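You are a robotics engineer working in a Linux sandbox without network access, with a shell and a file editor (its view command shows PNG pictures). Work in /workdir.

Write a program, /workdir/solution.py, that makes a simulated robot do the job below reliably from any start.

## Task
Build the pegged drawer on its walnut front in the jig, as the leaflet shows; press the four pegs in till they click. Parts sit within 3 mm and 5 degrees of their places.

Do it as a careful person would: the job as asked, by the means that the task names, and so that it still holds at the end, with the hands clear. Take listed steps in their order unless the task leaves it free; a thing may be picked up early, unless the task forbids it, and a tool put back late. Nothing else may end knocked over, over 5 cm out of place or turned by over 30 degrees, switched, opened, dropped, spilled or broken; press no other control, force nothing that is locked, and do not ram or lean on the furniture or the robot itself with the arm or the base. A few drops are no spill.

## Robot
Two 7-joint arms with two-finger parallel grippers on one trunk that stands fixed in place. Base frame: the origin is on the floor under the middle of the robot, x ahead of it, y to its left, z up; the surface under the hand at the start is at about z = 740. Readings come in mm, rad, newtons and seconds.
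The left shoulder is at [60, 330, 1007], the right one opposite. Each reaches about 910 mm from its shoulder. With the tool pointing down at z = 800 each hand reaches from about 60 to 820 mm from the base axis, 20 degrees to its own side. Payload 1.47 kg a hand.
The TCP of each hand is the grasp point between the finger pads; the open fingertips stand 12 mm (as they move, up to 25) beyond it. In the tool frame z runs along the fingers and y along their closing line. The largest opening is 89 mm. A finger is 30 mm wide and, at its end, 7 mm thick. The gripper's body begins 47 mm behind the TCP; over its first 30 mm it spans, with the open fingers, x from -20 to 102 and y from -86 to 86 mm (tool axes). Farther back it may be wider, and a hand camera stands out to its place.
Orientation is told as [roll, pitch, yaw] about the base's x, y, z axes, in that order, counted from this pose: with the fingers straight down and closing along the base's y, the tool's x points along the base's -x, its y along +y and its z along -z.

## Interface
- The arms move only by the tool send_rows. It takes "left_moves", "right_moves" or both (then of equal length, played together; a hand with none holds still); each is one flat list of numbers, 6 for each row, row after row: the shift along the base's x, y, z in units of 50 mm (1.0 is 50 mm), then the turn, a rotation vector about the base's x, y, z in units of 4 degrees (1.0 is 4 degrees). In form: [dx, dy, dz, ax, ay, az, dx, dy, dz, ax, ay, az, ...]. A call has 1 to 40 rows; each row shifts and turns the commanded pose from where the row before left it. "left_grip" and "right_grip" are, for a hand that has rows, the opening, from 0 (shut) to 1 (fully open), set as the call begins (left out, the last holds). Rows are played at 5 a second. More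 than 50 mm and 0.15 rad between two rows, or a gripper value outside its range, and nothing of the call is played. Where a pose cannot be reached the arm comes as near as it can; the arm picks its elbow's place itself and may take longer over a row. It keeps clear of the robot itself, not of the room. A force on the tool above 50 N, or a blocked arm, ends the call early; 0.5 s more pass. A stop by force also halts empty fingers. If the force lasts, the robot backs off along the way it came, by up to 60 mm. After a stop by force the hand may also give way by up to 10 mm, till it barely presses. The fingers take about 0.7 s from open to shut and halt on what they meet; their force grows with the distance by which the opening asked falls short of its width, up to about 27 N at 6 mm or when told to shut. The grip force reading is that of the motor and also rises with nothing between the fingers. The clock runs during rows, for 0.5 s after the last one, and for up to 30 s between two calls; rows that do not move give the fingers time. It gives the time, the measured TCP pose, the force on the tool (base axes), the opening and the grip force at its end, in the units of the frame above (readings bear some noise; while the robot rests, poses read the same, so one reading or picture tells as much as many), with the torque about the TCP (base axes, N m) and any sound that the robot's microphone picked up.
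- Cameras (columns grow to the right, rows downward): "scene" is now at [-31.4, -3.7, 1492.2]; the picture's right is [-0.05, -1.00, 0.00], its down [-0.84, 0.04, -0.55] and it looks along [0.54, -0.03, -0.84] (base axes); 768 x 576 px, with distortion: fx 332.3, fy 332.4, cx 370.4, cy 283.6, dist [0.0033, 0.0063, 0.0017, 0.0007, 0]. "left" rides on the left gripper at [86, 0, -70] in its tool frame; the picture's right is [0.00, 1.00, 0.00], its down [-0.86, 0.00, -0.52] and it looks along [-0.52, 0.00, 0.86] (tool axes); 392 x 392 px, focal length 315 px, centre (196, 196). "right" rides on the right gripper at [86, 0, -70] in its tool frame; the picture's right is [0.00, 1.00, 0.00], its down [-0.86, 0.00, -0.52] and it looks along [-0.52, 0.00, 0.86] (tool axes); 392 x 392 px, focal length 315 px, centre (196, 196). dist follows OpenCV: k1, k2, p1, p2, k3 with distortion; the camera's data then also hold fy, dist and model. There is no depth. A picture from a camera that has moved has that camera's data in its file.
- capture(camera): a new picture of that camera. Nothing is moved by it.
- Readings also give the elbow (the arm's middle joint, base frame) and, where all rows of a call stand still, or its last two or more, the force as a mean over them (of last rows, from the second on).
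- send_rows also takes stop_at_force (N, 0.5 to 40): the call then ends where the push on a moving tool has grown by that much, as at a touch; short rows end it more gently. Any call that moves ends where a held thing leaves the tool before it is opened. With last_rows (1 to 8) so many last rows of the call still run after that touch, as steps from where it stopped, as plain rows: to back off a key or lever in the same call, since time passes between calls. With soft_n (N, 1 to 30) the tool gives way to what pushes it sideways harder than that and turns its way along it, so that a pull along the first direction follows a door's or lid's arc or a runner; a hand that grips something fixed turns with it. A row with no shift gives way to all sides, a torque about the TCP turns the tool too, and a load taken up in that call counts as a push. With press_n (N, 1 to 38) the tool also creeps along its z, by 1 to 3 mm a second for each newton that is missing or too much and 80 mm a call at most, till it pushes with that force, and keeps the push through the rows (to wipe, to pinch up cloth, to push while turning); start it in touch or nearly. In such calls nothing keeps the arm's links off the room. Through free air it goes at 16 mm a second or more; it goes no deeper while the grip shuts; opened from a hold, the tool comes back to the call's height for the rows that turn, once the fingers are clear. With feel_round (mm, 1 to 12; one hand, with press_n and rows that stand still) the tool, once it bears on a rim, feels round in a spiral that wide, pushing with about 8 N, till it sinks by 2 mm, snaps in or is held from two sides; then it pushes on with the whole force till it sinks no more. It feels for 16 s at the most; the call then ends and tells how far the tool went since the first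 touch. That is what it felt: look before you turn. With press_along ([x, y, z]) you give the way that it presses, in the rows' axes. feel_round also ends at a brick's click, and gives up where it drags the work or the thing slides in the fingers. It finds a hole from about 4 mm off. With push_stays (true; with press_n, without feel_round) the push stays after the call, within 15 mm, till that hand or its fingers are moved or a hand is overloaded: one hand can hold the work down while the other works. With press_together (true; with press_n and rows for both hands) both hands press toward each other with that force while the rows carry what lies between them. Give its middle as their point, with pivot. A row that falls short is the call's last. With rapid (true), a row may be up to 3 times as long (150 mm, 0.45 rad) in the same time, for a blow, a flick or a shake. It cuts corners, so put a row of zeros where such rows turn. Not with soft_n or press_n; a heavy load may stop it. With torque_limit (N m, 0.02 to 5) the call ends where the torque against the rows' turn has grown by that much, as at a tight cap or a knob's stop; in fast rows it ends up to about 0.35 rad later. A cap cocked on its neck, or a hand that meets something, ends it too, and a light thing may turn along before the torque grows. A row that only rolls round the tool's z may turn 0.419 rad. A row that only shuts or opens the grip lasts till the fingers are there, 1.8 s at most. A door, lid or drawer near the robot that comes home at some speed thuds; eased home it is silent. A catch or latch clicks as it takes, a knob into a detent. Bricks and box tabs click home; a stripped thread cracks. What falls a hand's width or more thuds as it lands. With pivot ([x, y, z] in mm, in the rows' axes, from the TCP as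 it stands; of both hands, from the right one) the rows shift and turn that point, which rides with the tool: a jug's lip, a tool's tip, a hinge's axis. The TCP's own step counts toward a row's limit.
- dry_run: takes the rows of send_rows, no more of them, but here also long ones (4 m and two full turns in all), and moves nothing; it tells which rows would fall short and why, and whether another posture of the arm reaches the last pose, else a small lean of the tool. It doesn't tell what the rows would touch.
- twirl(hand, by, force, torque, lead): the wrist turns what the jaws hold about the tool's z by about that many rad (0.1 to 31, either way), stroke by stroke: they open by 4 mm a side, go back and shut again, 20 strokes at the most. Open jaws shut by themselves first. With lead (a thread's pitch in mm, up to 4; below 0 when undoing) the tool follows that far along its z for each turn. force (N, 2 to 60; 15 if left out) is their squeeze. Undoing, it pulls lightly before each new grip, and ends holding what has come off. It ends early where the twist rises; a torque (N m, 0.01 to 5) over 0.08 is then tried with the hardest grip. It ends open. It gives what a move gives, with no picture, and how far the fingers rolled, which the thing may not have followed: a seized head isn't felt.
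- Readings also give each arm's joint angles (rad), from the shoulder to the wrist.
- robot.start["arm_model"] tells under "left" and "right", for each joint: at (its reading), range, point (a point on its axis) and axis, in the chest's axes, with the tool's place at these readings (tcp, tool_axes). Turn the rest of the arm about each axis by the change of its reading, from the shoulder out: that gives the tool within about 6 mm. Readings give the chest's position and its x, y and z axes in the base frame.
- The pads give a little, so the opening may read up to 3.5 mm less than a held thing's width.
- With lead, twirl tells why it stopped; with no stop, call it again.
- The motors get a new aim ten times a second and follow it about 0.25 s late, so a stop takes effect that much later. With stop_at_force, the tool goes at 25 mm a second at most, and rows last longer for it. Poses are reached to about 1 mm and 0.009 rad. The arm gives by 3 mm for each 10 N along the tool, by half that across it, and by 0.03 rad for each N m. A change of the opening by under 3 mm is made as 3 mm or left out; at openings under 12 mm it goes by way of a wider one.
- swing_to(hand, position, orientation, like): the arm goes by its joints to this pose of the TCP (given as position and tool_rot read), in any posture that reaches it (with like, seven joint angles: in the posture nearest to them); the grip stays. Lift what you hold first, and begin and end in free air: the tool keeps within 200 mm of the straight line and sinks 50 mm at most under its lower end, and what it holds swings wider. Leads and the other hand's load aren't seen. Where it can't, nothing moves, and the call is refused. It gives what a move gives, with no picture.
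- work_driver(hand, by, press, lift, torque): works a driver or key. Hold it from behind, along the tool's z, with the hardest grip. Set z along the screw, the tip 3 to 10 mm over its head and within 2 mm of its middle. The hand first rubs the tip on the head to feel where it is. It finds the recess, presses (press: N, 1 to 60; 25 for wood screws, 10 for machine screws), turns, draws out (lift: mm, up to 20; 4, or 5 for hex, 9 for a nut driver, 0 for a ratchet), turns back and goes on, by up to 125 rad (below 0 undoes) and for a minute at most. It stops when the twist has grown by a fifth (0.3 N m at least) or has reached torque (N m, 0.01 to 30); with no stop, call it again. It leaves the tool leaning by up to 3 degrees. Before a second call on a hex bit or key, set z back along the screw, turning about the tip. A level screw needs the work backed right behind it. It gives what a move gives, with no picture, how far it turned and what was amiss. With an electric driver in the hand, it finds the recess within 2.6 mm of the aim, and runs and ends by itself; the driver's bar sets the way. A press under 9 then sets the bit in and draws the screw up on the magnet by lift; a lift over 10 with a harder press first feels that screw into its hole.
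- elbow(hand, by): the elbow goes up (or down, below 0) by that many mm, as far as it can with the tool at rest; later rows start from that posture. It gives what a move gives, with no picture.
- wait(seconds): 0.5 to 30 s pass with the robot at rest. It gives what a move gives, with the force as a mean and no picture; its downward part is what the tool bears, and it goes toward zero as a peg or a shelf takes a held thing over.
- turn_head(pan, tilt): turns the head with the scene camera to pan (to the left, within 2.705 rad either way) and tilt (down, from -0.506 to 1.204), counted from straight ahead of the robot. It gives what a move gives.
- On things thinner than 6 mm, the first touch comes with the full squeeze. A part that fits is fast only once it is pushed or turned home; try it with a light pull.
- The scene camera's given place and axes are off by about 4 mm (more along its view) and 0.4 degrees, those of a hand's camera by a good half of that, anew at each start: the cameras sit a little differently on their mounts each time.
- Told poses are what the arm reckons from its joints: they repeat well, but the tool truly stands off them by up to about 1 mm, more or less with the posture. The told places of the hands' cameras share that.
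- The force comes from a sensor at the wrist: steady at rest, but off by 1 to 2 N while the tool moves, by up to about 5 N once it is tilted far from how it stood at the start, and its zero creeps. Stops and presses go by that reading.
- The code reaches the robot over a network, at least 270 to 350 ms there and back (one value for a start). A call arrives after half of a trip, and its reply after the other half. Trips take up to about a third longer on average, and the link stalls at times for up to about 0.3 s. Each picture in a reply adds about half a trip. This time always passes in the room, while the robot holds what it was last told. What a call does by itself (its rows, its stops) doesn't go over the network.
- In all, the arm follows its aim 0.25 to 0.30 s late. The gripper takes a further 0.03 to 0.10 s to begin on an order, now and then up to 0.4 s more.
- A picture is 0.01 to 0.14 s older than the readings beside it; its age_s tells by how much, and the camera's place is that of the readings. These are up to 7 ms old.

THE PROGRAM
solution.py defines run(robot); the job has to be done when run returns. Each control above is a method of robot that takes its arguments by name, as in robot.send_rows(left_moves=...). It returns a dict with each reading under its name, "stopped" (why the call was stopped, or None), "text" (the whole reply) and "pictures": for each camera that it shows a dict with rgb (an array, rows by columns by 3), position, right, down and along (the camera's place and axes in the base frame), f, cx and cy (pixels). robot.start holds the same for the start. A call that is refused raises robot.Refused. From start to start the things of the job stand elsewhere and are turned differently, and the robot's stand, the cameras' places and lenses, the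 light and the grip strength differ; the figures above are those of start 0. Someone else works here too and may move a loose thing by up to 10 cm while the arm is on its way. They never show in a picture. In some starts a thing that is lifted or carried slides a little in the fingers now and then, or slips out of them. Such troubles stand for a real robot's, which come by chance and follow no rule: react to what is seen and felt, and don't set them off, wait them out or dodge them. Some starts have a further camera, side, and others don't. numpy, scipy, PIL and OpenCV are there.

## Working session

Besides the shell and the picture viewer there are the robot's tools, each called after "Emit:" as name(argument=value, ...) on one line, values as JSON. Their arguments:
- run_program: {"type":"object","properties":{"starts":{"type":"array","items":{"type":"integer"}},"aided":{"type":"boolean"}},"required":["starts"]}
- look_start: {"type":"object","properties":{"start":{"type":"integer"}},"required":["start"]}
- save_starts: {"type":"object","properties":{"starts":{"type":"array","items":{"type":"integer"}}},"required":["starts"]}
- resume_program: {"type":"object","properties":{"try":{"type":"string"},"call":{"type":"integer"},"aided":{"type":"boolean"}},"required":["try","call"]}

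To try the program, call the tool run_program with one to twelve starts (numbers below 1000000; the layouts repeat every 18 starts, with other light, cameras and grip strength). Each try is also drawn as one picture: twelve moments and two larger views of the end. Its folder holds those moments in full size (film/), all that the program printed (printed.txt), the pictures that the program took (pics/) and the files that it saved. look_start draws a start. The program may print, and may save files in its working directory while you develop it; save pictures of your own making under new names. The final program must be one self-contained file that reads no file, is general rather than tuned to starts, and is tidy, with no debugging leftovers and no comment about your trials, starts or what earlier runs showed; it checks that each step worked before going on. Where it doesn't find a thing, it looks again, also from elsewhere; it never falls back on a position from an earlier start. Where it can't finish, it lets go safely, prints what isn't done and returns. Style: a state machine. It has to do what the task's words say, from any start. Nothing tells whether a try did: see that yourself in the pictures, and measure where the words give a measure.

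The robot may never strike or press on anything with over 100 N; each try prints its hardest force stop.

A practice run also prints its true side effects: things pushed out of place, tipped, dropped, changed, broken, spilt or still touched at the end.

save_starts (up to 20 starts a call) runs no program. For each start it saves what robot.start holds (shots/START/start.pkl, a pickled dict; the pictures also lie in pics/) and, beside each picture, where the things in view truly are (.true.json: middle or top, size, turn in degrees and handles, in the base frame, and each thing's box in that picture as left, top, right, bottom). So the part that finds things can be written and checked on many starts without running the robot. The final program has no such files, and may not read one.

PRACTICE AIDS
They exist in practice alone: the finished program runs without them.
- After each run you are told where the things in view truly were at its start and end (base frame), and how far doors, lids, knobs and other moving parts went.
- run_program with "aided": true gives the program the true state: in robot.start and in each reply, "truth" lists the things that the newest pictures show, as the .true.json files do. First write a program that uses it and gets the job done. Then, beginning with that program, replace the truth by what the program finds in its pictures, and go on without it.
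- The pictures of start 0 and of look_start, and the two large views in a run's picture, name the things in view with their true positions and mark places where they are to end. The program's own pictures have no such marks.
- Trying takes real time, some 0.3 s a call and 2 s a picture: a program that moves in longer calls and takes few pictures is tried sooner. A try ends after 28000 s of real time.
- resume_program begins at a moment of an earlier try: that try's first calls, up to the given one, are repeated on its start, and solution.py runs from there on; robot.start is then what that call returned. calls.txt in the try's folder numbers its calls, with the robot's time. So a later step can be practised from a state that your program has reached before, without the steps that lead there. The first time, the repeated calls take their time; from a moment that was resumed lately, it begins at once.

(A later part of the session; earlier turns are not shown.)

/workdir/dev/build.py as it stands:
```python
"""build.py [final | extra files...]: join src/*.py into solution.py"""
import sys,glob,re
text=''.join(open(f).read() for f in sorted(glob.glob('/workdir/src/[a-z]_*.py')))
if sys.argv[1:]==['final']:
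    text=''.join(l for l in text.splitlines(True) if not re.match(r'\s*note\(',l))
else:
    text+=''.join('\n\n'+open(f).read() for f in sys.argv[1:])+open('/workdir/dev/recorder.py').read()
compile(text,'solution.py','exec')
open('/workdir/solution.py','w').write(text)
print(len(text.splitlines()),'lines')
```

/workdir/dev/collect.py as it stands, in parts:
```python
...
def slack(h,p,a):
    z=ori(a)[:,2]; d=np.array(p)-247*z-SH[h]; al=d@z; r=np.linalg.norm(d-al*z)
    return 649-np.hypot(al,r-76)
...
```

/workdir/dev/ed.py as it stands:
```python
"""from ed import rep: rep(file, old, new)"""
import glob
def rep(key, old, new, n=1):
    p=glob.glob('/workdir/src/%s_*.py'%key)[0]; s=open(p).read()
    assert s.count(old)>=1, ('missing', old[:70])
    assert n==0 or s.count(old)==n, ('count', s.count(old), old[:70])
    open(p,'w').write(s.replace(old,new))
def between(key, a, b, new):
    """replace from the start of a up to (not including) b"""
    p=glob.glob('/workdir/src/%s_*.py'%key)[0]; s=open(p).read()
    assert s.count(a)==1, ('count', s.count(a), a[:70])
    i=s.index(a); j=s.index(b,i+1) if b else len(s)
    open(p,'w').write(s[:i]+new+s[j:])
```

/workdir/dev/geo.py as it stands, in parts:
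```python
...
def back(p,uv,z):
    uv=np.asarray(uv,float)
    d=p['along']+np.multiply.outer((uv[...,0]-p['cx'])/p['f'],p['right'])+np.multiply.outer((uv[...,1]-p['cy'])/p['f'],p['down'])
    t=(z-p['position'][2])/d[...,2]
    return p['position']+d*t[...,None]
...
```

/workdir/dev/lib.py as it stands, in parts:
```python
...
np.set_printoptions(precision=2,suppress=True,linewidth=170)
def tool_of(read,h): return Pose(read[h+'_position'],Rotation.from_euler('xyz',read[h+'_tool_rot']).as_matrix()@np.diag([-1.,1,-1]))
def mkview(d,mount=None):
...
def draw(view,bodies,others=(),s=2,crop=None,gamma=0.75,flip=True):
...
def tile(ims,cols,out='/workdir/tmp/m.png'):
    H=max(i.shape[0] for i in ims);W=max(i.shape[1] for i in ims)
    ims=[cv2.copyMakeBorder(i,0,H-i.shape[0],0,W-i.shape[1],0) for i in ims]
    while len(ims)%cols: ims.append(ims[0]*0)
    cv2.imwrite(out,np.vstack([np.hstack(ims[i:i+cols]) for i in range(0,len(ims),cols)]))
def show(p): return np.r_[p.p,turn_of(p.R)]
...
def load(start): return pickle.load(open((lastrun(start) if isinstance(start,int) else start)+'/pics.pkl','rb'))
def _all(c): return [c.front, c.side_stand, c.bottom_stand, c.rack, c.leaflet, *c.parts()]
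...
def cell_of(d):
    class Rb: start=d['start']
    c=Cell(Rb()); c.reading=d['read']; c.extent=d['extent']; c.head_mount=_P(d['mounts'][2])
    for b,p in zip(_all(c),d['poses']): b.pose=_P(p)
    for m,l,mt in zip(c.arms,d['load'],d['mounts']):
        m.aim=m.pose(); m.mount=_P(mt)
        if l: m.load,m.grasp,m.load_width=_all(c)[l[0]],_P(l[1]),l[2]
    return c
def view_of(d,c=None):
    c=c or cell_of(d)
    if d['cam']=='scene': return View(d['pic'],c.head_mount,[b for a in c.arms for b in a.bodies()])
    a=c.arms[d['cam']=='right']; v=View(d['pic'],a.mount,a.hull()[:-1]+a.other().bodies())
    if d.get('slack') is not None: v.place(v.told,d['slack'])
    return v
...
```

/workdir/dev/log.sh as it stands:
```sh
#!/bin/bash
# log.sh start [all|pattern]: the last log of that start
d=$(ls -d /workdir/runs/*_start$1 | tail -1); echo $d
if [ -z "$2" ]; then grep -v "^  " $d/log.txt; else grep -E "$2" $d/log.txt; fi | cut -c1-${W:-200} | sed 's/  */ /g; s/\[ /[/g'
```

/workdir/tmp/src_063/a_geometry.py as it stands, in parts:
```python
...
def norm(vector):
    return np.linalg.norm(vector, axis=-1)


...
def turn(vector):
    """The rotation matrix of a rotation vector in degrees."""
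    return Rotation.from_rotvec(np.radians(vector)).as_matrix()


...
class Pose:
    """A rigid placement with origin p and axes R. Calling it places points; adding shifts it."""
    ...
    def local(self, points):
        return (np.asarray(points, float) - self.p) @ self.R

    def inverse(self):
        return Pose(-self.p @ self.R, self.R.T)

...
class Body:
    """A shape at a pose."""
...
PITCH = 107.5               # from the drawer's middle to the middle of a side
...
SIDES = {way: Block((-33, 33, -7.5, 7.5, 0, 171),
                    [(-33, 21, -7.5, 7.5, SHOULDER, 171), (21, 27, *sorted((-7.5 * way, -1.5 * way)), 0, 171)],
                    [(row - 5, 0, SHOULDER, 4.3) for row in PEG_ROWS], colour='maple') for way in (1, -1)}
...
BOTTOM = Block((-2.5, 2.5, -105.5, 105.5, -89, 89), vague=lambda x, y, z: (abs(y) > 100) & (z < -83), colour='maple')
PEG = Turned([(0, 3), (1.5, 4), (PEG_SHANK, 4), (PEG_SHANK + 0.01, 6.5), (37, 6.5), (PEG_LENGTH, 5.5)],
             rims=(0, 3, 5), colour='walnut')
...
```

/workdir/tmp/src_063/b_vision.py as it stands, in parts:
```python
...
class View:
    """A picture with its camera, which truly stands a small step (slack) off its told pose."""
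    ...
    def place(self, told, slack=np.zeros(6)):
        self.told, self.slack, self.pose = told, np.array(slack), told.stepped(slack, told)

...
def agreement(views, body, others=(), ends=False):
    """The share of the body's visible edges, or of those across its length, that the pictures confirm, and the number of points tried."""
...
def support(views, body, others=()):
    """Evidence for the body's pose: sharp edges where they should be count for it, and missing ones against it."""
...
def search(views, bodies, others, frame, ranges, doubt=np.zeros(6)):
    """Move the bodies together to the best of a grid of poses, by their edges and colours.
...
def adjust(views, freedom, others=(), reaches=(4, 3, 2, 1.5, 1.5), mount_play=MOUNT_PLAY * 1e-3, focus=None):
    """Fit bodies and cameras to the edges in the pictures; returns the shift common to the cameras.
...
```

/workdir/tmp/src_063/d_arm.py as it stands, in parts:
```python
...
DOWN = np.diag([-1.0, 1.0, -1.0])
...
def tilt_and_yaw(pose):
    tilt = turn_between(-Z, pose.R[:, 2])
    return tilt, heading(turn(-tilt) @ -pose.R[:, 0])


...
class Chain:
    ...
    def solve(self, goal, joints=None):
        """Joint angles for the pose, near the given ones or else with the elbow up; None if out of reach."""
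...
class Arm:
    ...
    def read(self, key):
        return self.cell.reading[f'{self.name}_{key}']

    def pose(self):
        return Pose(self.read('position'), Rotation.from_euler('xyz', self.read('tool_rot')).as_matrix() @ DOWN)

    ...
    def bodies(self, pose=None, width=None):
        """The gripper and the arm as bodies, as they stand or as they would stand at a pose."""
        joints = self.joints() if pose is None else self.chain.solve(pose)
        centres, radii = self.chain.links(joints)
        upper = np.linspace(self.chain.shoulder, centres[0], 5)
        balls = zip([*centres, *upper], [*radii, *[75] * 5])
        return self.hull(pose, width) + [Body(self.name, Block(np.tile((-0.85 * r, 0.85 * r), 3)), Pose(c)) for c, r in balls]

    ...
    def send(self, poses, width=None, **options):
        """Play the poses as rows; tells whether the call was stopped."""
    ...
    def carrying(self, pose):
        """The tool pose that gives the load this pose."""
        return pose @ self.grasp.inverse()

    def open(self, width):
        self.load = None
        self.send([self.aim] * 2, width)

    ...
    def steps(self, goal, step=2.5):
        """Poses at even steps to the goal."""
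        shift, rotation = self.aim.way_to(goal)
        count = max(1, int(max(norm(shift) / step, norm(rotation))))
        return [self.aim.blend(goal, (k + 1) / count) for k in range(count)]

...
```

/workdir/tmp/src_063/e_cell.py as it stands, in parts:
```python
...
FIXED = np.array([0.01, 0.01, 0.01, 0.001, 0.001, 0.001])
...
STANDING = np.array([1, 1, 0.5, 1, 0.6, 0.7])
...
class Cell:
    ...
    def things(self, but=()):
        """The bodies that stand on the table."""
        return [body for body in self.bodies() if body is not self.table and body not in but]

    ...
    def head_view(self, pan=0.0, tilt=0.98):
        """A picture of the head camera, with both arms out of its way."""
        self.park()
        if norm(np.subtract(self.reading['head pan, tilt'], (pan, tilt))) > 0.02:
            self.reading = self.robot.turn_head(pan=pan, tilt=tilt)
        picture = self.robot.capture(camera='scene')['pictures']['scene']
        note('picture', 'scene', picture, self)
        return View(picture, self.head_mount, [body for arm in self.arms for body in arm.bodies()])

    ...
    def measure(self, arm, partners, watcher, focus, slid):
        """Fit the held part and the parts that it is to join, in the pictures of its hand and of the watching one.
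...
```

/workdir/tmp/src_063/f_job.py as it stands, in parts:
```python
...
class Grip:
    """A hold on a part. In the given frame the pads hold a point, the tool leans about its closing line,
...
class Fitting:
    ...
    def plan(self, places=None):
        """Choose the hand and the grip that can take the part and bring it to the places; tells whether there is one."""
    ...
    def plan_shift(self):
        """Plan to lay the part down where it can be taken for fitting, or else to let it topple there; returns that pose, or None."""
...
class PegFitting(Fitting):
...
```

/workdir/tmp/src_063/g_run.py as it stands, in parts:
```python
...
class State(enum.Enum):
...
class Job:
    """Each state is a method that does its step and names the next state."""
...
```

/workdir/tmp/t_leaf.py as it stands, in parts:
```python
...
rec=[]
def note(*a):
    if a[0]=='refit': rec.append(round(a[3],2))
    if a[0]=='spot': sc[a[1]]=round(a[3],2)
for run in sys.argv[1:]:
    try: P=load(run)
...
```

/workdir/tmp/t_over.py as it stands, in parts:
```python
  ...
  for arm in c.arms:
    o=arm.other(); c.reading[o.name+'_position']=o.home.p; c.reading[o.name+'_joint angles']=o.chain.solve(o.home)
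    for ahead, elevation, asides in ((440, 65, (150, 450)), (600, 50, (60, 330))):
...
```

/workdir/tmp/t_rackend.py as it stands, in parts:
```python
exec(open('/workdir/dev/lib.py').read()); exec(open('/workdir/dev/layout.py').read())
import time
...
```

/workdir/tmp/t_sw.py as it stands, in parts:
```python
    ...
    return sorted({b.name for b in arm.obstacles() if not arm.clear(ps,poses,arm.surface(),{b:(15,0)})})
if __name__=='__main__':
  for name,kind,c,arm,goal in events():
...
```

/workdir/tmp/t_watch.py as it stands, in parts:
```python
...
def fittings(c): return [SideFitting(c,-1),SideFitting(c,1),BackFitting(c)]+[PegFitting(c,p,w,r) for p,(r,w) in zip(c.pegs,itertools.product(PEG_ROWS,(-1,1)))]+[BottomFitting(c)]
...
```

```bash
cd /workdir && sed -n '/def measure(self, arm/,$p' src/e_cell.py | head -50 >/dev/null; cat > tmp/t_197.py <<'E'
exec(open('/workdir/dev/lib.py').read())
P='/workdir/runs/063_start197/pics/'
def pic(n):
    j=json.load(open(P+n+'.json')); j['rgb']=cv2.imread(P+n+'.png')[:,:,::-1].copy(); return j
D=load('/workdir/runs/064_start197')
def setup():
    c=cell_of(D[57]); c.reading=dict(c.reading); return c
def put(c,arm,n,width):
    p=pic(n); tool=View(p).pose@arm.camera.inverse()
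    c.reading[arm.name+'_position']=tool.p; c.reading[arm.name+'_tool_rot']=Rotation.from_matrix(tool.R@DOWN).as_euler('xyz')
    q=arm.chain.solve(tool); c.reading[arm.name+'_width']=width
    if q is not None: c.reading[arm.name+'_joint angles']=q
    pics[arm.name]=p; return tool
pics={}
def replay(verbose=True):
    c=setup(); L,R=c.arms
    c.robot.capture=lambda camera:{'pictures':{camera:pics[camera]}}
    peg=L.load; L.load=None
    tool=put(c,L,'274_left',26); goal=tool@Pose(30*Z)
    peg.pose=Pose((goal.p[0],goal.p[1],0))@Pose((0,0,744.)); g=goal.R[:,2]; peg.pose=Pose(np.append((goal.p+g*(777-goal.p[2])/g[2])[:2],744))
    if verbose: print('goal',show(goal),'peg',peg.pose.p)
    L.load,L.grasp=peg,goal.inverse()@peg.pose
    for b in (*c.sides.values(),c.back): b.rest=b.pose
    ims=[]
    for k,(a,b) in enumerate((('283_left','284_right'),('287_left','288_right'),('291_left','292_right'),('294_left','295_right'),('299_left','300_right'))):
        tool=put(c,L,a,13.2); put(c,R,b,88.8); peg.pose=tool@L.grasp; before=peg.pose
        c.measure(L,[c.front,*c.sides.values(),c.back],R,peg.pose.p,k==0)
        rim=c.back.pose((-12,PITCH,0)); vs=[L.view,R.view]
        if verbose: print(a,'tool',tool.p,tilt_and_yaw(tool),'\n   miss',peg.pose.p-rim,'in tool',L.grasp.p,'tilt',peg.pose.R[:2,2]*57.3,'moved',before.local(peg.pose.p),'agree %.2f'%agreement(vs,peg,c.things())[0],'back %.2f'%agreement(vs,c.back,c.things())[0],'slack',L.view.slack,R.view.slack)
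        ims.append([draw(v,[peg,c.back],c.things(),s=4,crop=(rim+10*Z,190)) for v in vs])
    tile([i[0] for i in ims[1:]]+[i[1] for i in ims[1:]],4)
    return c
if __name__=='__main__': replay()
E
python3 tmp/t_197.py
```

```text
goal [330.12 298.98 795.86 -89.8  155.91   0.55] peg [330.09 299.09 744.  ]
283_left tool [ 416.32  107.53 1004.92] (array([ 0.39,  0.12, -0.  ]), np.float64(59.83789255838812)) 
   miss [ 1.73  4.37 20.39] in tool [-4.42  0.59 52.98] tilt [-3.05 -5.31] moved [ 1.64  4.32 -1.1 ] agree 0.71 back 0.64 slack [ 0.21  0.23 -0.16 -0.02 -0.04  0.07] [-0.86  0.48 -0.51  0.01 -0.07 -0.1 ]
287_left tool [417.42 107.7  989.17] (array([-4.57,  2.84,  0.  ]), np.float64(59.869674037584616)) 
   miss [ 0.72 -0.12  4.74] in tool [-4.28  0.44 52.07] tilt [-0.63 -0.91] moved [ 0.12 -0.12  0.91] agree 0.67 back 0.64 slack [-0.02  0.55 -0.08 -0.04 -0.03  0.06] [-0.54  0.75 -0.7   0.03 -0.01 -0.08]
291_left tool [417.93 108.33 983.12] (array([-5.11,  3.3 ,  0.  ]), np.float64(59.83900015791611)) 
   miss [ 0.46 -0.12 -2.04] in tool [-3.95  0.56 52.82] tilt [1.05 1.67] moved [-0.32 -0.29 -0.71] agree 0.69 back 0.68 slack [ 0.04  0.67 -0.25 -0.06 -0.03  0.08] [-0.46  0.78 -0.59  0.03  0.01 -0.07]
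294_left tool [416.82 108.6  987.12] (array([-5.09,  3.35,  0.  ]), np.float64(59.876579104183)) 
   miss [-0.72 -0.64  1.84] in tool [-3.63  0.33 53.24] tilt [1.85 2.91] moved [ 0.02 -0.42 -0.4 ] agree 0.71 back 0.64 slack [-0.14  0.54 -1.01 -0.05 -0.06  0.08] [-0.6   0.72 -0.62  0.04 -0.01 -0.09]
299_left tool [416.37 106.17 983.21] (array([-2.05,  1.33,  0.  ]), np.float64(59.61104376681531)) 
   miss [ 0.03  0.17 -3.37] in tool [-3.69  0.54 54.41] tilt [1.16 2.15] moved [-0.18  0.11 -1.17] agree 0.75 back 0.65 slack [ 0.12  0.41 -1.82 -0.06 -0.11  0.07] [-0.83  1.03 -0.33  0.02 -0.02 -0.07]
```

View /workdir/tmp/m.png

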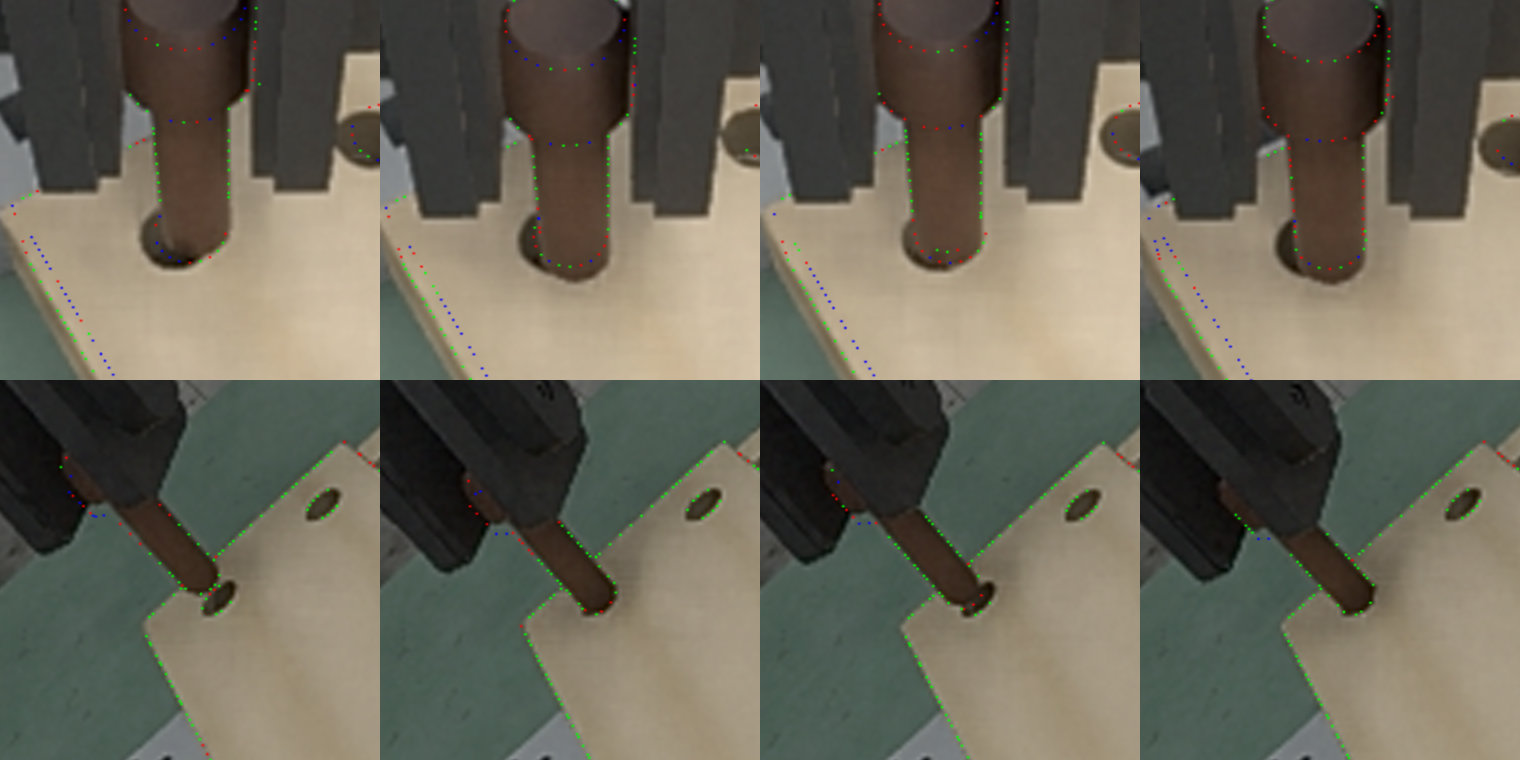

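```bash
cd /workdir && python3 - <<'E'
import re,glob,collections,numpy as np
np.set_printoptions(precision=1,suppress=True,linewidth=200)
D=collections.defaultdict(list)
for f in sorted(glob.glob('runs/04[0-9]_start*/log.txt')+glob.glob('runs/05[0-9]_start*/log.txt')):
    L=open(f).read().split('\n'); sends=[]
    for l in L:
        m=re.match(r'  send (\w) .*F=\[(.*?)\]',l)
        if m: sends.append(np.array(eval('['+m[2]+']')))
        m=re.match(r'enter (\w+) \[(.*?)\] \[(.*?)\]',l)
        if m:
            miss=np.array(m[2].split(),float); dF=sends[-1]-sends[-2]
            D[m[1]].append((miss[2],dF[2],np.hypot(*dF[:2]),f))
for k,v in D.items():
    a=np.array([x[:3] for x in v]); ok=a[:,0]<-0.55*(3.5 if k=='back' else 4)
    print(k,len(a),'accepted',ok.sum(),'dFz',np.percentile(a[ok,1],(0,50,90,97,99,100)),'rejected dFz',np.sort(a[~ok,1])[:40])
    for x in v:
        if x[0]<-2.2 and x[1]>2: print('    ',np.array(x[:3]),x[3])
E
ls runs/*/pics.pkl | wc -l; ls -d runs/0[45]*/pics.pkl | cut -d/ -f2 | cut -d_ -f1 | uniq -c; df -h /workdir | tail -1
```

```text
back 116 accepted 80 dFz [-0.5  0.1  0.3  0.5  0.6  0.9] rejected dFz [2.1 2.2 2.2 2.3 2.3 2.3 2.3 2.4 2.4 2.4 2.5 2.5 2.5 2.6 2.6 2.7 2.7 2.8 2.8 2.8 2.8 2.8 2.9 2.9 3.  3.  3.1 3.2 3.2 3.3 3.3 3.4 3.4 3.5 3.6 3.8]
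peg 314 accepted 300 dFz [-0.8  0.   0.3  0.8  1.1  7. ] rejected dFz [-0.3 -0.3  0.9  1.2  2.7  2.8  3.3  3.5  3.6  4.1  4.4  4.8  5.3  5.7]
     [-3.6  2.8  1.1] runs/040_start117/log.txt
     [-15.2   7.    0.9] runs/047_start139/log.txt
bottom 74 accepted 70 dFz [-0.4  0.   0.4  1.3  3.6  4.7] rejected dFz [3.8 3.9 4.1 4.5]
     [-2.4  4.7  1.2] runs/040_start113/log.txt
     [-4.3  3.1  0.4] runs/047_start143/log.txt
196
     12 040
      8 041
     12 042
     12 047
     12 048
     12 049
      3 056
      3 057
     12 058
/dev/vda        252G   17G   65G  21% /
```

```bash
cd /workdir && f(){ echo "== $1"; n=$(grep -n "^enter $2 \[.*$3" runs/$1/log.txt | head -1 | cut -d: -f1); sed -n "$((n-7)),$((n+$4))p" runs/$1/log.txt | grep -v "pic\|credible" | cut -c1-175 | sed 's/  */ /g; s/\[ /[/g; s/ q=\[[^]]*\]//; s/ tilt=.*yaw=[-0-9.]*//'; }; f 040_start117 peg "-3.[56]" 14; f 047_start139 peg "-15.[12]" 6;  f 040_start113 bottom "-2.[34]" 8; f 047_start143 bottom "-4.[23]" 8; sed -n '/def measure(self, arm/,$p' src/e_cell.py
```

```text
== 040_start117
 send l t=874.2 p=[502.9 129.8 972.1] F=[0.3, -1.7, 0.4] w=12.3 
 send l t=875.5 p=[502.4 129.3 966.9] F=[-0.1, -0.7, 3.2] w=12.3 
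measure peg [493.92 106.26 928.54 -0.63 0.31 0.02] 1 in hand moved [-0.15 0.26 -0.78 -0.14 0.1 -0.01]
enter peg [0.15 -0.1 -3.56] [-0.1, -0.7, 3.2]
 send l t=878.3 p=[502. 129.3 959.2] F=[-0.2, -1.4, 3.1] w=12.3 
socket shallow 0.69
 send l t=879.8 p=[502.2 129.4 958.6] F=[0.3, -1.4, 0.8] w=25.5 
 send l t=881.7 p=[510.1 152.8 975.8] F=[0.2, -1.7, -0.1] w=25.5 
makes way right
 send r t=885.3 p=[540.8 50.6 1070.4] F=[0.4, -0.5, 0.1] w=88.8 
 swing r t=889.3 p=[149.5 -709.9 1107.1] F=[0.6, -0.4, 0.2] w=88.8 
 send l t=893.1 p=[493.8 106.1 999.3] F=[0.5, 0.1, 0.0] w=0.0 
 send l t=895.9 p=[494.1 105.9 977. ] F=[0.2, 0.1, 0.3] w=0.0 stopped in row 9 (left hand): the force on th
 send l t=897.9 p=[493.7 106.1 976.1] F=[-0.9, 0.3, 7.7] w=0.0 
press 8 [-0.23 0.09 -0.9 ] [-1.1 0.2 7.4] [0.21 -0.09 0. ] 12.00 None
 send l t=899.8 p=[492.5 106.5 972. ] F=[-0.1, 0.3, 10.0] w=0.0 
press 13 [-1.38 0.47 -5. ] [-0.3 0.2 9.7] [0.16 -0.08 0. ] 7.90 None
 send l t=901.7 p=[492.8 106.2 966.1] F=[-2.4, 1.0, 16.8] w=0.0 snap
== 047_start139
measure peg [414.75 -57.99 934.37 -0.04 -1.7 0.1 ] 1 in hand moved [-0.17 -0.7 -0.43 -0.06 -0.95 0.01]
measure peg [407.14 -58.06 933.67 -0.18 7.05 0.01] 42 in hand moved [-7.78 -0.75 -1.03 -0.2 7.8 -0.08]
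measure peg [407.97 -58.03 918.91 0.36 21.64 -0.27] 43 in hand moved [-7.15 -0.74 -15.8 0.36 22.39 -0.37]
enter peg [-5.63 1.72 -15.15] [-1.1, 1.5, 13.5]
 send l t=707.3 p=[411. -55.9 976.4] F=[-0.4, 0.2, 0.9] w=12.0 
 send l t=708.8 p=[411.2 -56.6 976.2] F=[-0.1, 0.1, 0.1] w=12.0 stopped in row 2 (left hand): the force on 
socket [-7.1 2.88 -6.06] [0.04 0.02 -9.24] 21.60
 send l t=710.6 p=[411.2 -56.5 976.2] F=[-0.2, 0.2, 0.1] w=26.0 thud
 send l t=712.5 p=[411.1 -56.3 1006.2] F=[-0.1, -0.1, -0.5] w=26.0 thud, thud
 send l t=714.2 p=[420.4 -57.8 994.8] F=[0.0, 0.0, 0.0] w=0.0 
== 040_start113
 send r t=909.6 p=[508.4 -93. 1111.3] F=[-0.1, 0.1, -1.4] w=4.8 
 send r t=910.9 p=[508.4 -94.6 1108.2] F=[-0.3, -1.1, 3.3] w=4.8 
measure bottom [508.95 -99.98 1022.1 -1.88 -0.01 0.01] 1 in hand moved [0.32 -0.7 -2.23 -0.11 -0.09 0.05]
enter bottom [-0.24 -1.55 -2.35] [-0.3, -1.1, 3.3]
 send r t=913.6 p=[508.4 -98.4 1100.2] F=[0.3, -1.5, -1.3] w=4.8 
measure bottom [508.69 -100.29 1012.72 0.13 -0.02 -0.25] 1 in hand moved [-0.42 1.35 -1.26 0.58 0.1 0.14]
second corner False [-0.45 -0.28 -8.15] [-0.11 0.18 -8.05]
 send r t=922.4 p=[508.7 -98.7 968.8] F=[-0.3, -0.6, -1.5] w=4.8 
== 047_start143
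 send r t=961.1 p=[457.9 1.9 1113.1] F=[0.3, 0.1, -1.3] w=4.9 
 send r t=962.4 p=[458.3 2.8 1108.3] F=[0.1, -0.3, 1.8] w=4.9 
measure bottom [459.09 2.3 1020.38 -2.03 -0.23 -0.08] 1 in hand moved [0.03 -0.73 -2.03 -0.39 -0.22 0.01]
enter bottom [0.41 -0.48 -4.27] [0.1, -0.3, 1.8]
 send r t=965.3 p=[457.6 0.3 1106.4] F=[-0.1, -0.3, 1.6] w=4.9 stopped in row 2 (right hand): the force on 
measure bottom [458.88 1.44 1018.76 -1.15 -0.31 -0.17] 1 in hand moved [0.23 -0.65 0.25 -0.6 0.1 -0.08]
second corner True [0.2 -0.66 0.05] [0.26 -0.74 -4.41]
 send r t=968.0 p=[458.7 3.1 1107.9] F=[0.2, -0.3, 1.3] w=4.9 
 send r t=969.7 p=[458.2 0.5 1104.8] F=[0.9, -0.3, -0.1] w=4.9 stopped in row 3 (right hand): the force on 
    def measure(self, arm, partners, watcher, focus, slid):
        """Fit the held part and the parts that it is to join, in the pictures of its hand and of the watching one.

        Where the part may have slid in the fingers, or is not seen where it was, it is searched for first.
        A slide along its length shows only at its ends.
        """
        part, tool, others, size = arm.load, arm.pose(), self.things(), arm.load.size()
        views = [arm.look()] + ([watcher.look()] if watcher else [])
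        for body in partners:
            body.pose = body.rest or body.pose
        freedom = {body: (body.pose, FIXED if body is self.front else STANDING * 0.6) for body in partners}
        grip, closing = tool @ Pose(15 * Z), tool.R[:, 1]
        upright = Pose(grip.p, np.array([unit(np.cross(closing, Z)), closing, unit(Z - closing[2] * closing)]).T)
        far = {0: (size / 2.5, 2), 2: (size / 4, 2), 4: (1200 / size + 9, 180 / size)}
        near = {0: (max(5, size / 20), 1), 2: (size / 11, 1), 4: (600 / size + 3, 100 / size)}
        fine = {0: (2, 0.5), 2: (4, 0.5)}

        def fit(slide, searches):
            part.pose = tool @ arm.grasp + slide
            for ranges in searches:
                search(views, [part], others, upright, ranges, np.array([0.006, 0, 0.002, 0, 0.003, 0]) * (ranges is near))
                adjust(views, {part: (grip, HELD), **freedom}, others, (3, 2, 1.5, 1.5), focus=focus)
            return support(views, part, others) - norm(slide) / 8, part.pose

        for searches in ([{}], [near, fine], [far, near, fine])[slid:]:
            part.pose, slides = tool @ arm.grasp, []
            if near in searches:
                adjust(views, freedom, others, (4, 3, 2))
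                slides = [-drop * Z for drop in (4, 8, 12, -4)] if part.shape is PEG else [
                    slide for way, reach in zip(upright.R.T, (size / 3.5, 2.5, size / 3.5))
                    for slide in likely_slides(views, part, others, way, reach)]
            _, part.pose = max((fit(slide, searches) for slide in [0 * Z, *slides]), key=lambda result: result[0])
            if slides:
                adjust(views, {part: (grip, HELD), **freedom}, others, (1.5, 1.5), focus=focus)
            note('fitted', self, views)
            note('measure', part.name, part.pose, len(searches) + 10 * len(slides), 'in hand moved', (tool @ arm.grasp).inverse() @ part.pose)
            ends_seen = near in searches or part.shape is PEG or agreement(views, part, others, ends=True)[0] > 0.45
            if ends_seen and self.credible(views, part, 0.45 if part.shape is PEG else 0.57):
                return arm.hold(part)
        part.pose = tool @ arm.grasp
        raise Trouble(f'cannot see how the {part.name} sits in the fingers')
```

```bash
cd /workdir && cat > tmp/t_realign.py <<'E'
exec(open('/workdir/dev/lib.py').read())
import time
def realign(view, bodies, others, doubt):
    seen = [Body(body.name, body.shape, body.pose) for body in bodies]
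    search([view], seen, [o for o in others if o not in bodies], view.pose, {0: (3.5, 0.5), 1: (3.5, 0.5)}, np.full(6, doubt))
    view.place(view.told, view.slack + np.append((bodies[0].pose.p - seen[0].pose.p) @ view.told.R, 0 * Z))
n=0; T=0
for run in sys.argv[1:]:
    D=load(run); last=None
    for k,d in enumerate(D[:-1]):
        if d['cam']=='scene': continue
        i=int(d['cam']=='right'); l=d['load'][i]
        if not l: 
            if not any(d['load']): last=None
            continue
        if last==l[0]: continue
        last=l[0]
        c=cell_of(d); part=c.arms[i].load
        partners=[c.front]+([] if part.shape in SIDES.values() else list(c.sides.values()))+([c.back] if part.shape in (PEG,BOTTOM) else [])
        ds=[d]+([D[k+1]] if D[k+1]['cam'] not in (d['cam'],'scene') and D[k+1]['load'][i] else [])
        poses={b:b.pose for b in partners}; res=[]
        for new in (0,1):
            for b in partners: b.pose=poses[b]
            views=[view_of(x,c) for x in ds]
            for v in views: v.place(v.told)
            t0=time.time()
            if new:
                for v in views: realign(v,partners,c.things(),0.005)
                T+=time.time()-t0
            freedom={b:(b.pose,FIXED if b is c.front else STANDING*0.6) for b in partners}
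            adjust(views,freedom,c.things(),(4,3,2)); adjust(views,freedom,c.things(),(3,2,1.5,1.5),focus=part.pose.p)
            res.append(([v.slack.copy() for v in views],[sum(support([v],b,c.things()) for b in partners) for v in views]))
        n+=1
        for j in range(len(ds)):
            diff=norm(res[0][0][j][:3]-res[1][0][j][:3])
            if diff>0.5: print(run[-12:],k,part.name,'view',j,'old',res[0][0][j][:3],'new',res[1][0][j][:3],'support %.0f -> %.0f'%(res[0][1][j],res[1][1][j]),flush=True)
print(n,'measures, %.2f s each'%(T/n))
E
(timeout 560 python3 tmp/t_realign.py runs/048_start* > tmp/r1.txt 2>&1 &); timeout 560 python3 tmp/t_realign.py runs/049_start* runs/064_start197 > tmp/r2.txt 2>&1; sleep 10; cat tmp/r1.txt tmp/r2.txt
```

```text
048_start155 87 bottom view 0 old [ 0.82 -0.12 -0.13] new [ 0.33 -0.15 -0.02] support 59 -> 54
048_start155 87 bottom view 1 old [ 0.04  0.16 -0.28] new [0.41 0.38 0.08] support 264 -> 221
048_start159 26 left side view 0 old [ 0.05 -0.23 -0.59] new [ 0.91 -0.33 -0.25] support 148 -> 137
96 measures, 0.25 s each
049_start160 57 peg view 0 old [ 0.15  0.58 -0.22] new [-0.7   0.89  0.36] support 51 -> 206
049_start160 57 peg view 1 old [-1.13  0.72 -0.67] new [-0.31 -0.01 -0.73] support 107 -> 134
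049_start162 83 bottom view 0 old [ 0.57 -0.11 -0.09] new [ 0.06 -0.17  0.01] support 60 -> 46
049_start162 83 bottom view 1 old [-0.03  0.05 -0.31] new [0.31 0.21 0.11] support 271 -> 236
049_start165 26 left side view 0 old [-0.1   0.28 -0.26] new [0.84 0.2  0.11] support 133 -> 123
049_start166 83 bottom view 1 old [ 0.17  0.02 -0.29] new [0.61 0.05 0.21] support 283 -> 249
049_start171 26 left side view 0 old [ 0.17  0.23 -0.41] new [ 0.89  0.16 -0.14] support 128 -> 125
101 measures, 0.24 s each
```

```bash
cd /workdir && python3 - <<'E'
import sys; sys.path.insert(0,'dev')
from ed import rep
rep('e', """    def measure(self, arm, partners, watcher, focus, slid):
""", """    def register(self, view, bodies):
        \"\"\"Shift a view that would take edges of the bodies for their neighbours, if it then fits clearly better.\"\"\"
        others, start, merits = self.things(), view.slack, []
        seen = [Body(body.name, body.shape, body.pose) for body in bodies]
        search([view], seen, self.things(bodies), view.pose, {0: (3.5, 0.5), 1: (3.5, 0.5)}, np.full(6, 0.005))
        for shift in (0 * Z, bodies[0].pose.p - seen[0].pose.p):
            view.place(view.told, start + np.append(shift @ view.told.R, 0 * Z))
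            adjust([view], {body: (body.pose, FIXED) for body in bodies}, others, (3, 2, 1.5))
            merits.append(sum(support([view], body, others) for body in bodies))
        note('register', merits[0], merits[1], view.slack - start)
        if merits[1] < merits[0] + 25:
            view.place(view.told, start)

    def measure(self, arm, partners, watcher, focus, slid):
""")
rep('e', """            if near in searches:
                adjust(views, freedom, others, (4, 3, 2))
""", """            if near in searches:
                for view in views:
                    self.register(view, partners)
                adjust(views, freedom, others, (4, 3, 2))
""")
E
grep -n "def enter" -A16 src/f_job.py; python3 - <<'E'
import re
s=open('/workdir/tmp/t_197.py').read()
s=s.replace("pics={}\n","pics={}\ndef note(*a):\n    if a[0]=='register': print('  register %.0f %.0f'%a[1:3],a[3])\n")
open('/workdir/tmp/t_197.py','w').write(s)
E
python3 tmp/t_197.py
```

```text
312:    def enter(self, pose, key, depth, dither=(0.3, 0.3)):
313-        """Lower the key point by depth below the pose where it meets the rim; if it catches, lift, aim anew and retry."""
314-        arm = self.arm
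315-        for offset in DITHER:
316-            shift = self.cell.front.pose.R @ np.append(np.multiply(offset, dither), 0)
317-            arm.settle(arm.carrying(pose() + shift + 2.5 * Z))
318-            arm.send(arm.steps(arm.carrying(pose() + shift - depth * Z)))
319-            self.measure(key)
320-            miss = self.part.pose(key) - pose()(key)
321-            note('enter', self.part.name, miss, arm.read('wrist_force'))
322-            if miss[2] < -0.55 * depth:
323-                return
324-            arm.send(arm.steps(arm.aim + (depth + 2.5) * Z))
325-            self.measure(key)
326-        raise Trouble(f'the {self.part.name} does not go in')
327-
328-    def let_go(self):
goal [330.12 298.98 795.86 -89.8  155.91   0.55] peg [330.09 299.09 744.  ]
  register 11 212 [-1.89  1.44 -0.66  0.02 -0.03 -0.09]
  register 115 116 [-1.    1.19 -0.62  0.07  0.   -0.12]
283_left tool [ 416.32  107.53 1004.92] (array([ 0.39,  0.12, -0.  ]), np.float64(59.83789255838812)) 
   miss [ 1.66  0.11 21.97] in tool [-0.56 -0.44 51.5 ] tilt [-0.38 -0.72] moved [0.6  0.46 0.36] agree 0.84 back 0.96 slack [-0.51  0.73  0.02 -0.1  -0.13  0.02] [-0.38  0.06 -0.42  0.06 -0.02 -0.05]
287_left tool [417.42 107.7  989.17] (array([-4.57,  2.84,  0.  ]), np.float64(59.869674037584616)) 
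   miss [ 0.84 -3.53  6.42] in tool [-1.13 -0.72 51.13] tilt [1.91 3.32] moved [0.53 0.35 0.36] agree 0.80 back 0.83 slack [-0.9   0.96 -0.57 -0.06 -0.12  0.05] [-0.45  0.28 -0.53  0.05  0.01 -0.07]
291_left tool [417.93 108.33 983.12] (array([-5.11,  3.3 ,  0.  ]), np.float64(59.83900015791611)) 
   miss [ 0.42 -3.7   0.22] in tool [-0.61 -0.77 51.11] tilt [3.06 4.81] moved [-0.21 -0.47  0.03] agree 0.83 back 0.97 slack [-0.97  1.08 -0.11 -0.1  -0.14 -0.01] [-0.32  0.51 -0.76  0.05  0.01 -0.06]
294_left tool [416.82 108.6  987.12] (array([-5.09,  3.35,  0.  ]), np.float64(59.876579104183)) 
   miss [-0.7  -3.75  3.79] in tool [-0.39 -0.9  51.52] tilt [3.52 5.58] moved [ 0.   -0.26 -0.4 ] agree 0.75 back 0.97 slack [-1.06  0.99 -0.21 -0.1  -0.15 -0.01] [-0.38  0.53 -0.74  0.05  0.   -0.05]
299_left tool [416.37 106.17 983.21] (array([-2.05,  1.33,  0.  ]), np.float64(59.61104376681531)) 
   miss [ 0.39 -3.37  0.25] in tool [-0.4  -0.76 51.1 ] tilt [1.27 1.93] moved [-0.12  0.07  0.42] agree 0.80 back 0.95 slack [-1.    1.03 -0.23 -0.07 -0.15 -0.01] [-0.45  0.53 -0.81  0.04 -0.02 -0.07]
```

View /workdir/tmp/m.png

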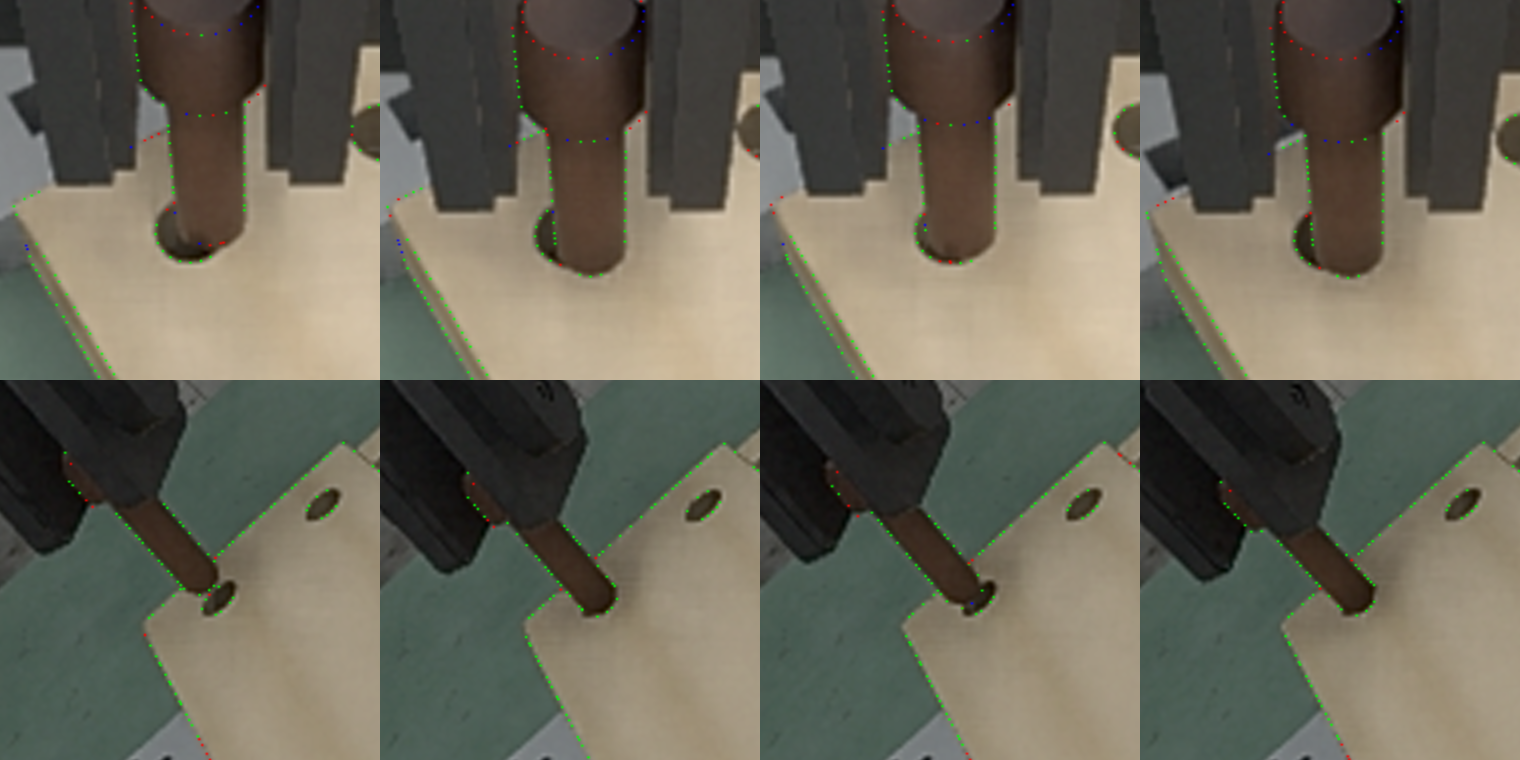

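```bash
cd /workdir && python3 - <<'E'
import sys; sys.path.insert(0,'dev')
from ed import rep
rep('f', """        \"\"\"Lower the key point by depth below the pose where it meets the rim; if it catches, lift, aim anew and retry.\"\"\"
""", """        \"\"\"Lower the key point by depth below the pose where it meets the rim; if it is seen or felt to catch, aim anew and retry.\"\"\"
""")
rep('f', """            arm.send(arm.steps(arm.carrying(pose() + shift - depth * Z)))
            self.measure(key)
            miss = self.part.pose(key) - pose()(key)
            note('enter', self.part.name, miss, arm.read('wrist_force'))
            if miss[2] < -0.55 * depth:
""", """            unloaded = arm.read('wrist_force')[2]
            arm.send(arm.steps(arm.carrying(pose() + shift - depth * Z)))
            push = arm.read('wrist_force')[2] - unloaded
            self.measure(key)
            miss = self.part.pose(key) - pose()(key)
            note('enter', self.part.name, miss, push)
            if miss[2] < -0.55 * depth and push < 2:
""")
rep('f', """        \"\"\"By the head. To shift a peg that lies against something, also nearer to its tip, or by its ends.\"\"\"
""", """        \"\"\"By the head, less deeply if that leans on something. To shift a peg, also nearer to its tip, or by its ends.\"\"\"
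""")
rep('f', """        grips += [Grip(2, -12 * X, reach, yaw, 0, 13, self.gap, frame) for yaw in (0, 180)]
""", """        grips += [Grip(reach - less, 0 * X, less, yaw, 0, 13, self.gap, frame) for less in (4, 2.5, 1) for yaw in (0, 180) if reach > 5.7]
        grips += [Grip(2, -12 * X, reach, yaw, 0, 13, self.gap, frame) for yaw in (0, 180)]
""")
E
cat > tmp/mk197.py <<'E'
exec(open('/workdir/dev/lib.py').read())
d=load('/workdir/runs/064_start197')[57]
L=lambda x: None if x is None else [np.asarray(a).tolist() for a in x]
data=dict(model=json.loads(json.dumps(d['start']['arm_model'],default=lambda a:np.asarray(a).tolist())),extent=d['extent'].tolist(),poses=[L(p) for p in d['poses']],mounts=[L(p) for p in d['mounts']])
open('/workdir/dev/x_resume197.py','w').write('_DATA = %r\n'%data+'''
_init = Job.__init__
def _job(self, robot):
    class Proxy:
        def __getattr__(s, k): return getattr(robot, k)
    p = Proxy()
    pictures = {c: robot.capture(camera=c)['pictures'][c] for c in ('left', 'right', 'scene')}
    p.start = {**robot.start, 'arm_model': _DATA['model'], 'pictures': pictures}
    _init(self, p)
def _survey(self):
    c = self.cell
    c.extent = np.array(_DATA['extent']); c.head_mount = Pose(*_DATA['mounts'][2])
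    for a, m in zip(c.arms, _DATA['mounts']): a.mount = Pose(*m)
    for b, p in zip(_all(c), _DATA['poses']): b.pose = p and Pose(*p)
    for peg in c.pegs: peg.pose = None
    for f in self.fittings[:5]:
        if isinstance(f, PegFitting): f.part.pose = f.place()
        f.done, f.part.rest = True, f.part.pose
    return State.CHOOSE
Job.__init__, Job.survey = _job, _survey
''')
c=cell_of(d); c.arms[0].load=None
for p in c.pegs: p.pose=None
f=PegFitting(c,c.pegs[2],-1,13.5)
for el in (35,40,45,50,55,60,65,70,75):
    f.part.pose=Pose((486,317,746+3*np.cos(np.radians(el))+19*np.sin(np.radians(el))),turn((90-el)*Y))@Pose(-19*Z); hz=f.part.pose(33*Z)[2]
    how='direct' if f.plan() else 'shift' if f.plan_shift() else 'none'
    print(el,'head z %.1f'%hz,how,*(() if how=='none' else (f.arm.name,f.grip.cost,f.grip.thickness)))
E
python3 tmp/mk197.py; python3 dev/build.py dev/x_resume197.py
```

```text
35 head z 767.4 none
40 head z 769.5 none
45 head z 771.5 none
50 head z 773.2 none
55 head z 774.8 none
60 head z 776.1 direct left 0 13
65 head z 777.2 direct left 0 13
70 head z 778.0 direct left 0 13
75 head z 778.7 direct left 0 13
2570 lines
```

Emit:
resume_program(try="063_start197", call=370)

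```text
start 197: the program ran to its end; ended at 1628 s after 366 calls; force stops 0; side effects: none; picture: runs/065_start197/film.png
truly, at the start (base frame, mm): left maple side middle [465.0, 315.0, 832.0], turned -90.0 degrees; right maple side middle [465.0, 245.0, 831.0], turned -90.0 degrees; housed maple back middle [342.0, -348.0, 748.0], turned -116.0 degrees; sliding plywood bottom middle [478.0, -310.0, 835.0], turned -90.0 degrees; button peg middle [257.0, 340.0, 745.0], turned -29.0 degrees; button peg middle [330.0, 298.0, 763.0], turned -90.0 degrees; button peg middle [330.0, 262.0, 763.0], turned -90.0 degrees; button peg middle [330.0, 226.0, 763.0], turned -90.0 degrees; leaflet middle [646.0, 262.0, 873.0], turned -84.0 degrees; grooved drawer front middle [430.0, 0.0, 761.0], turned -90.0 degrees
truly, at the end (base frame, mm): left maple side middle [434.0, 107.0, 846.0], turned -90.0 degrees; right maple side middle [435.0, -108.0, 846.0], turned -90.0 degrees; housed maple back middle [427.0, 0.0, 924.0], turned -90.0 degrees; sliding plywood bottom middle [459.0, 0.0, 852.0], turned -90.0 degrees; button peg middle [443.0, -108.0, 923.0], turned 84.0 degrees; button peg middle [443.0, 107.0, 923.0], turned -148.0 degrees; button peg middle [415.0, 107.0, 923.0], turned -90.0 degrees; button peg middle [415.0, -108.0, 923.0], turned -95.0 degrees
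shift: the right hand has no clear way
take: the fingers missed the peg
take: the bottom does not come up
The drawer is built.
cpu 102 s, 65 pictures, 215 moves
```

```bash
cd /workdir && cp tmp/solution_final_063.py solution.py; W=170 dev/log.sh 197 "^(plan|lies|TROUBLE|enter|register|pushed|socket|measure)" | head -70
```

```text
/workdir/runs/065_start197
lies peg [33]
lies [270.32 353.1 743.75 96.77 34.99 -105.97]
plan peg right 8.75 [-18.75 0.69 34.97 1.76 95.98 -1.58]
plan peg left 9.42 [0.75 20.62 43.46 110.09 106.14 -33.66]
plan peg right 8.29 [-18.75 0.69 34.97 1.76 95.98 -1.58]
TROUBLE the right hand has no clear way
lies peg [32, 5]
lies [270.24 352.93 743.65 89.78 -10.78 -66.28]
plan peg left 9.01 [-12.73 18.57 34.11 36.66 69.6 -46.92]
plan peg left 9.42 [-1.6 20.64 43.47 103.21 111.55 -31.56]
plan peg left 8.56 [-12.73 18.57 34.11 36.66 69.6 -46.92]
lies peg [32, 8]
lies [250.88 93.61 743.43 69.15 -49.06 -23.77]
plan peg left 9.43 [-3.35 20.52 43.49 97.99 115.29 -29.97]
register -8.32 64.26 [1.82 0.8 -0.55 0.01 0.07 0.06]
register 229.95 233.37 [-0.34 0.08 0.86 0.01 0.03 0.17]
measure peg [445.33 -106.34 967.75 0.55 -0.24 -0.04] 42 in hand moved [0.72 1.22 1.04 0.32 -0.13 0.03]
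measure peg [444.15 -107.38 936.02 -0.1 -0.34 -0.07] 1 in hand moved [0.72 -0.18 0.48 0.23 -0.2 0.02]
measure peg [443.21 -107.38 927.49 -0.27 0.05 0.02] 1 in hand moved [0.27 0.6 0.06 -0.04 -0.07 0.01]
enter peg [-0.17 -0.17 -4.24] 0.40
socket shallow 2.36
pushed peg True -0.73
lies peg [26]
lies [484.72 212.38 743.45 108.83 46.89 -131.52]
lies peg [24]
lies [516.24 212.23 743.57 80.13 -25.28 -4.32]
plan peg left 6.24 [4.83 18.21 34.98 85.06 65.44 -76.58]
plan peg right 11.42 [-21.48 -5.81 40.72 -17.95 135.02 7.25]
plan peg right 8.37 [4.83 18.21 34.98 85.06 65.44 -76.58]
lies peg [21]
lies [645. -75.91 743.52 85.86 4.8 -37.87]
plan peg right 10.95 [-22.14 1.33 40.72 4.08 135.95 -1.65]
TROUBLE the fingers missed the peg
lies peg [20, 1]
lies [644.7 -75.51 743.49 34.84 -85.93 76.2 ]
lies peg [45, 42, 6]
lies [644.83 -75.57 743.66 60.2 90.98 -117.97]
plan peg right 11.48 [-21.72 6.45 38.07 152.41 -22.16 77.71]
register 29.36 35.36 [-1. -1. -0.5 0.08 -0.08 -0. ]
register 235.64 236.08 [0.54 -0.96 0.01 0.05 -0.04 -0.12]
measure peg [443.83 107.29 965.72 0.11 1.54 -0.3 ] 42 in hand moved [-0.13 0.15 -0.06 0.22 1.69 0.01]
measure peg [443.66 107.09 935.86 -0.37 1.04 0.16] 1 in hand moved [0.41 0.25 -0.57 -0.01 0.5 0.02]
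measure peg [442.27 107.31 927.45 0.18 0.39 0.23] 1 in hand moved [-0.19 0.25 0.1 0.03 0.23 0.01]
enter peg [-0.92 -0.14 -4.59] 0.00
socket shallow 0.97
pushed peg True -0.94
lies bottom []
lies bottom [110]
lies [477.08 -310.21 830.05 -179.42 -0.23 -2.89]
plan bottom right 3.68 [0. 0. 85.07 127.28 -127.28 0. ]
TROUBLE the bottom does not come up
lies bottom []
lies bottom [123]
lies [475.47 -308.26 829.51 179.89 -0.05 5.99]
plan bottom right 3.73 [0. 0. 85.07 127.28 127.28 -0. ]
register 39.19 38.49 [0.41 -0.39 0.11 0.06 0.05 0.03]
register 240.42 222.99 [1.36 2.22 0.57 -0.05 0.02 0.18]
measure bottom [459.36 3.53 1075.59 -1.95 -0. 0.12] 42 in hand moved [0.09 1.09 5.71 0.17 0.12 -0.1 ]
measure bottom [459.02 2.2 1028.78 -1.96 -0.08 0.1 ] 1 in hand moved [0.66 0.78 0.82 -0.13 -0.08 -0.01]
measure bottom [459.19 2.07 1020.5 -1.88 -0.14 0.13] 1 in hand moved [-0.03 -0.01 -0.28 0.09 -0.07 0.02]
enter bottom [0.56 -0.01 -4.05] 0.10
measure bottom [458.98 -0.12 1013.21 0.13 0.2 0.14] 1 in hand moved [-0.17 0.25 -0.72 0. -0.12 0.13]
measure bottom [459.01 -0.14 881.5 0.08 0.11 -0.19] 1 in hand moved [-0.15 -0.26 -0.6 0.06 -0.03 -0.04]
pushed bottom False -1.79
```

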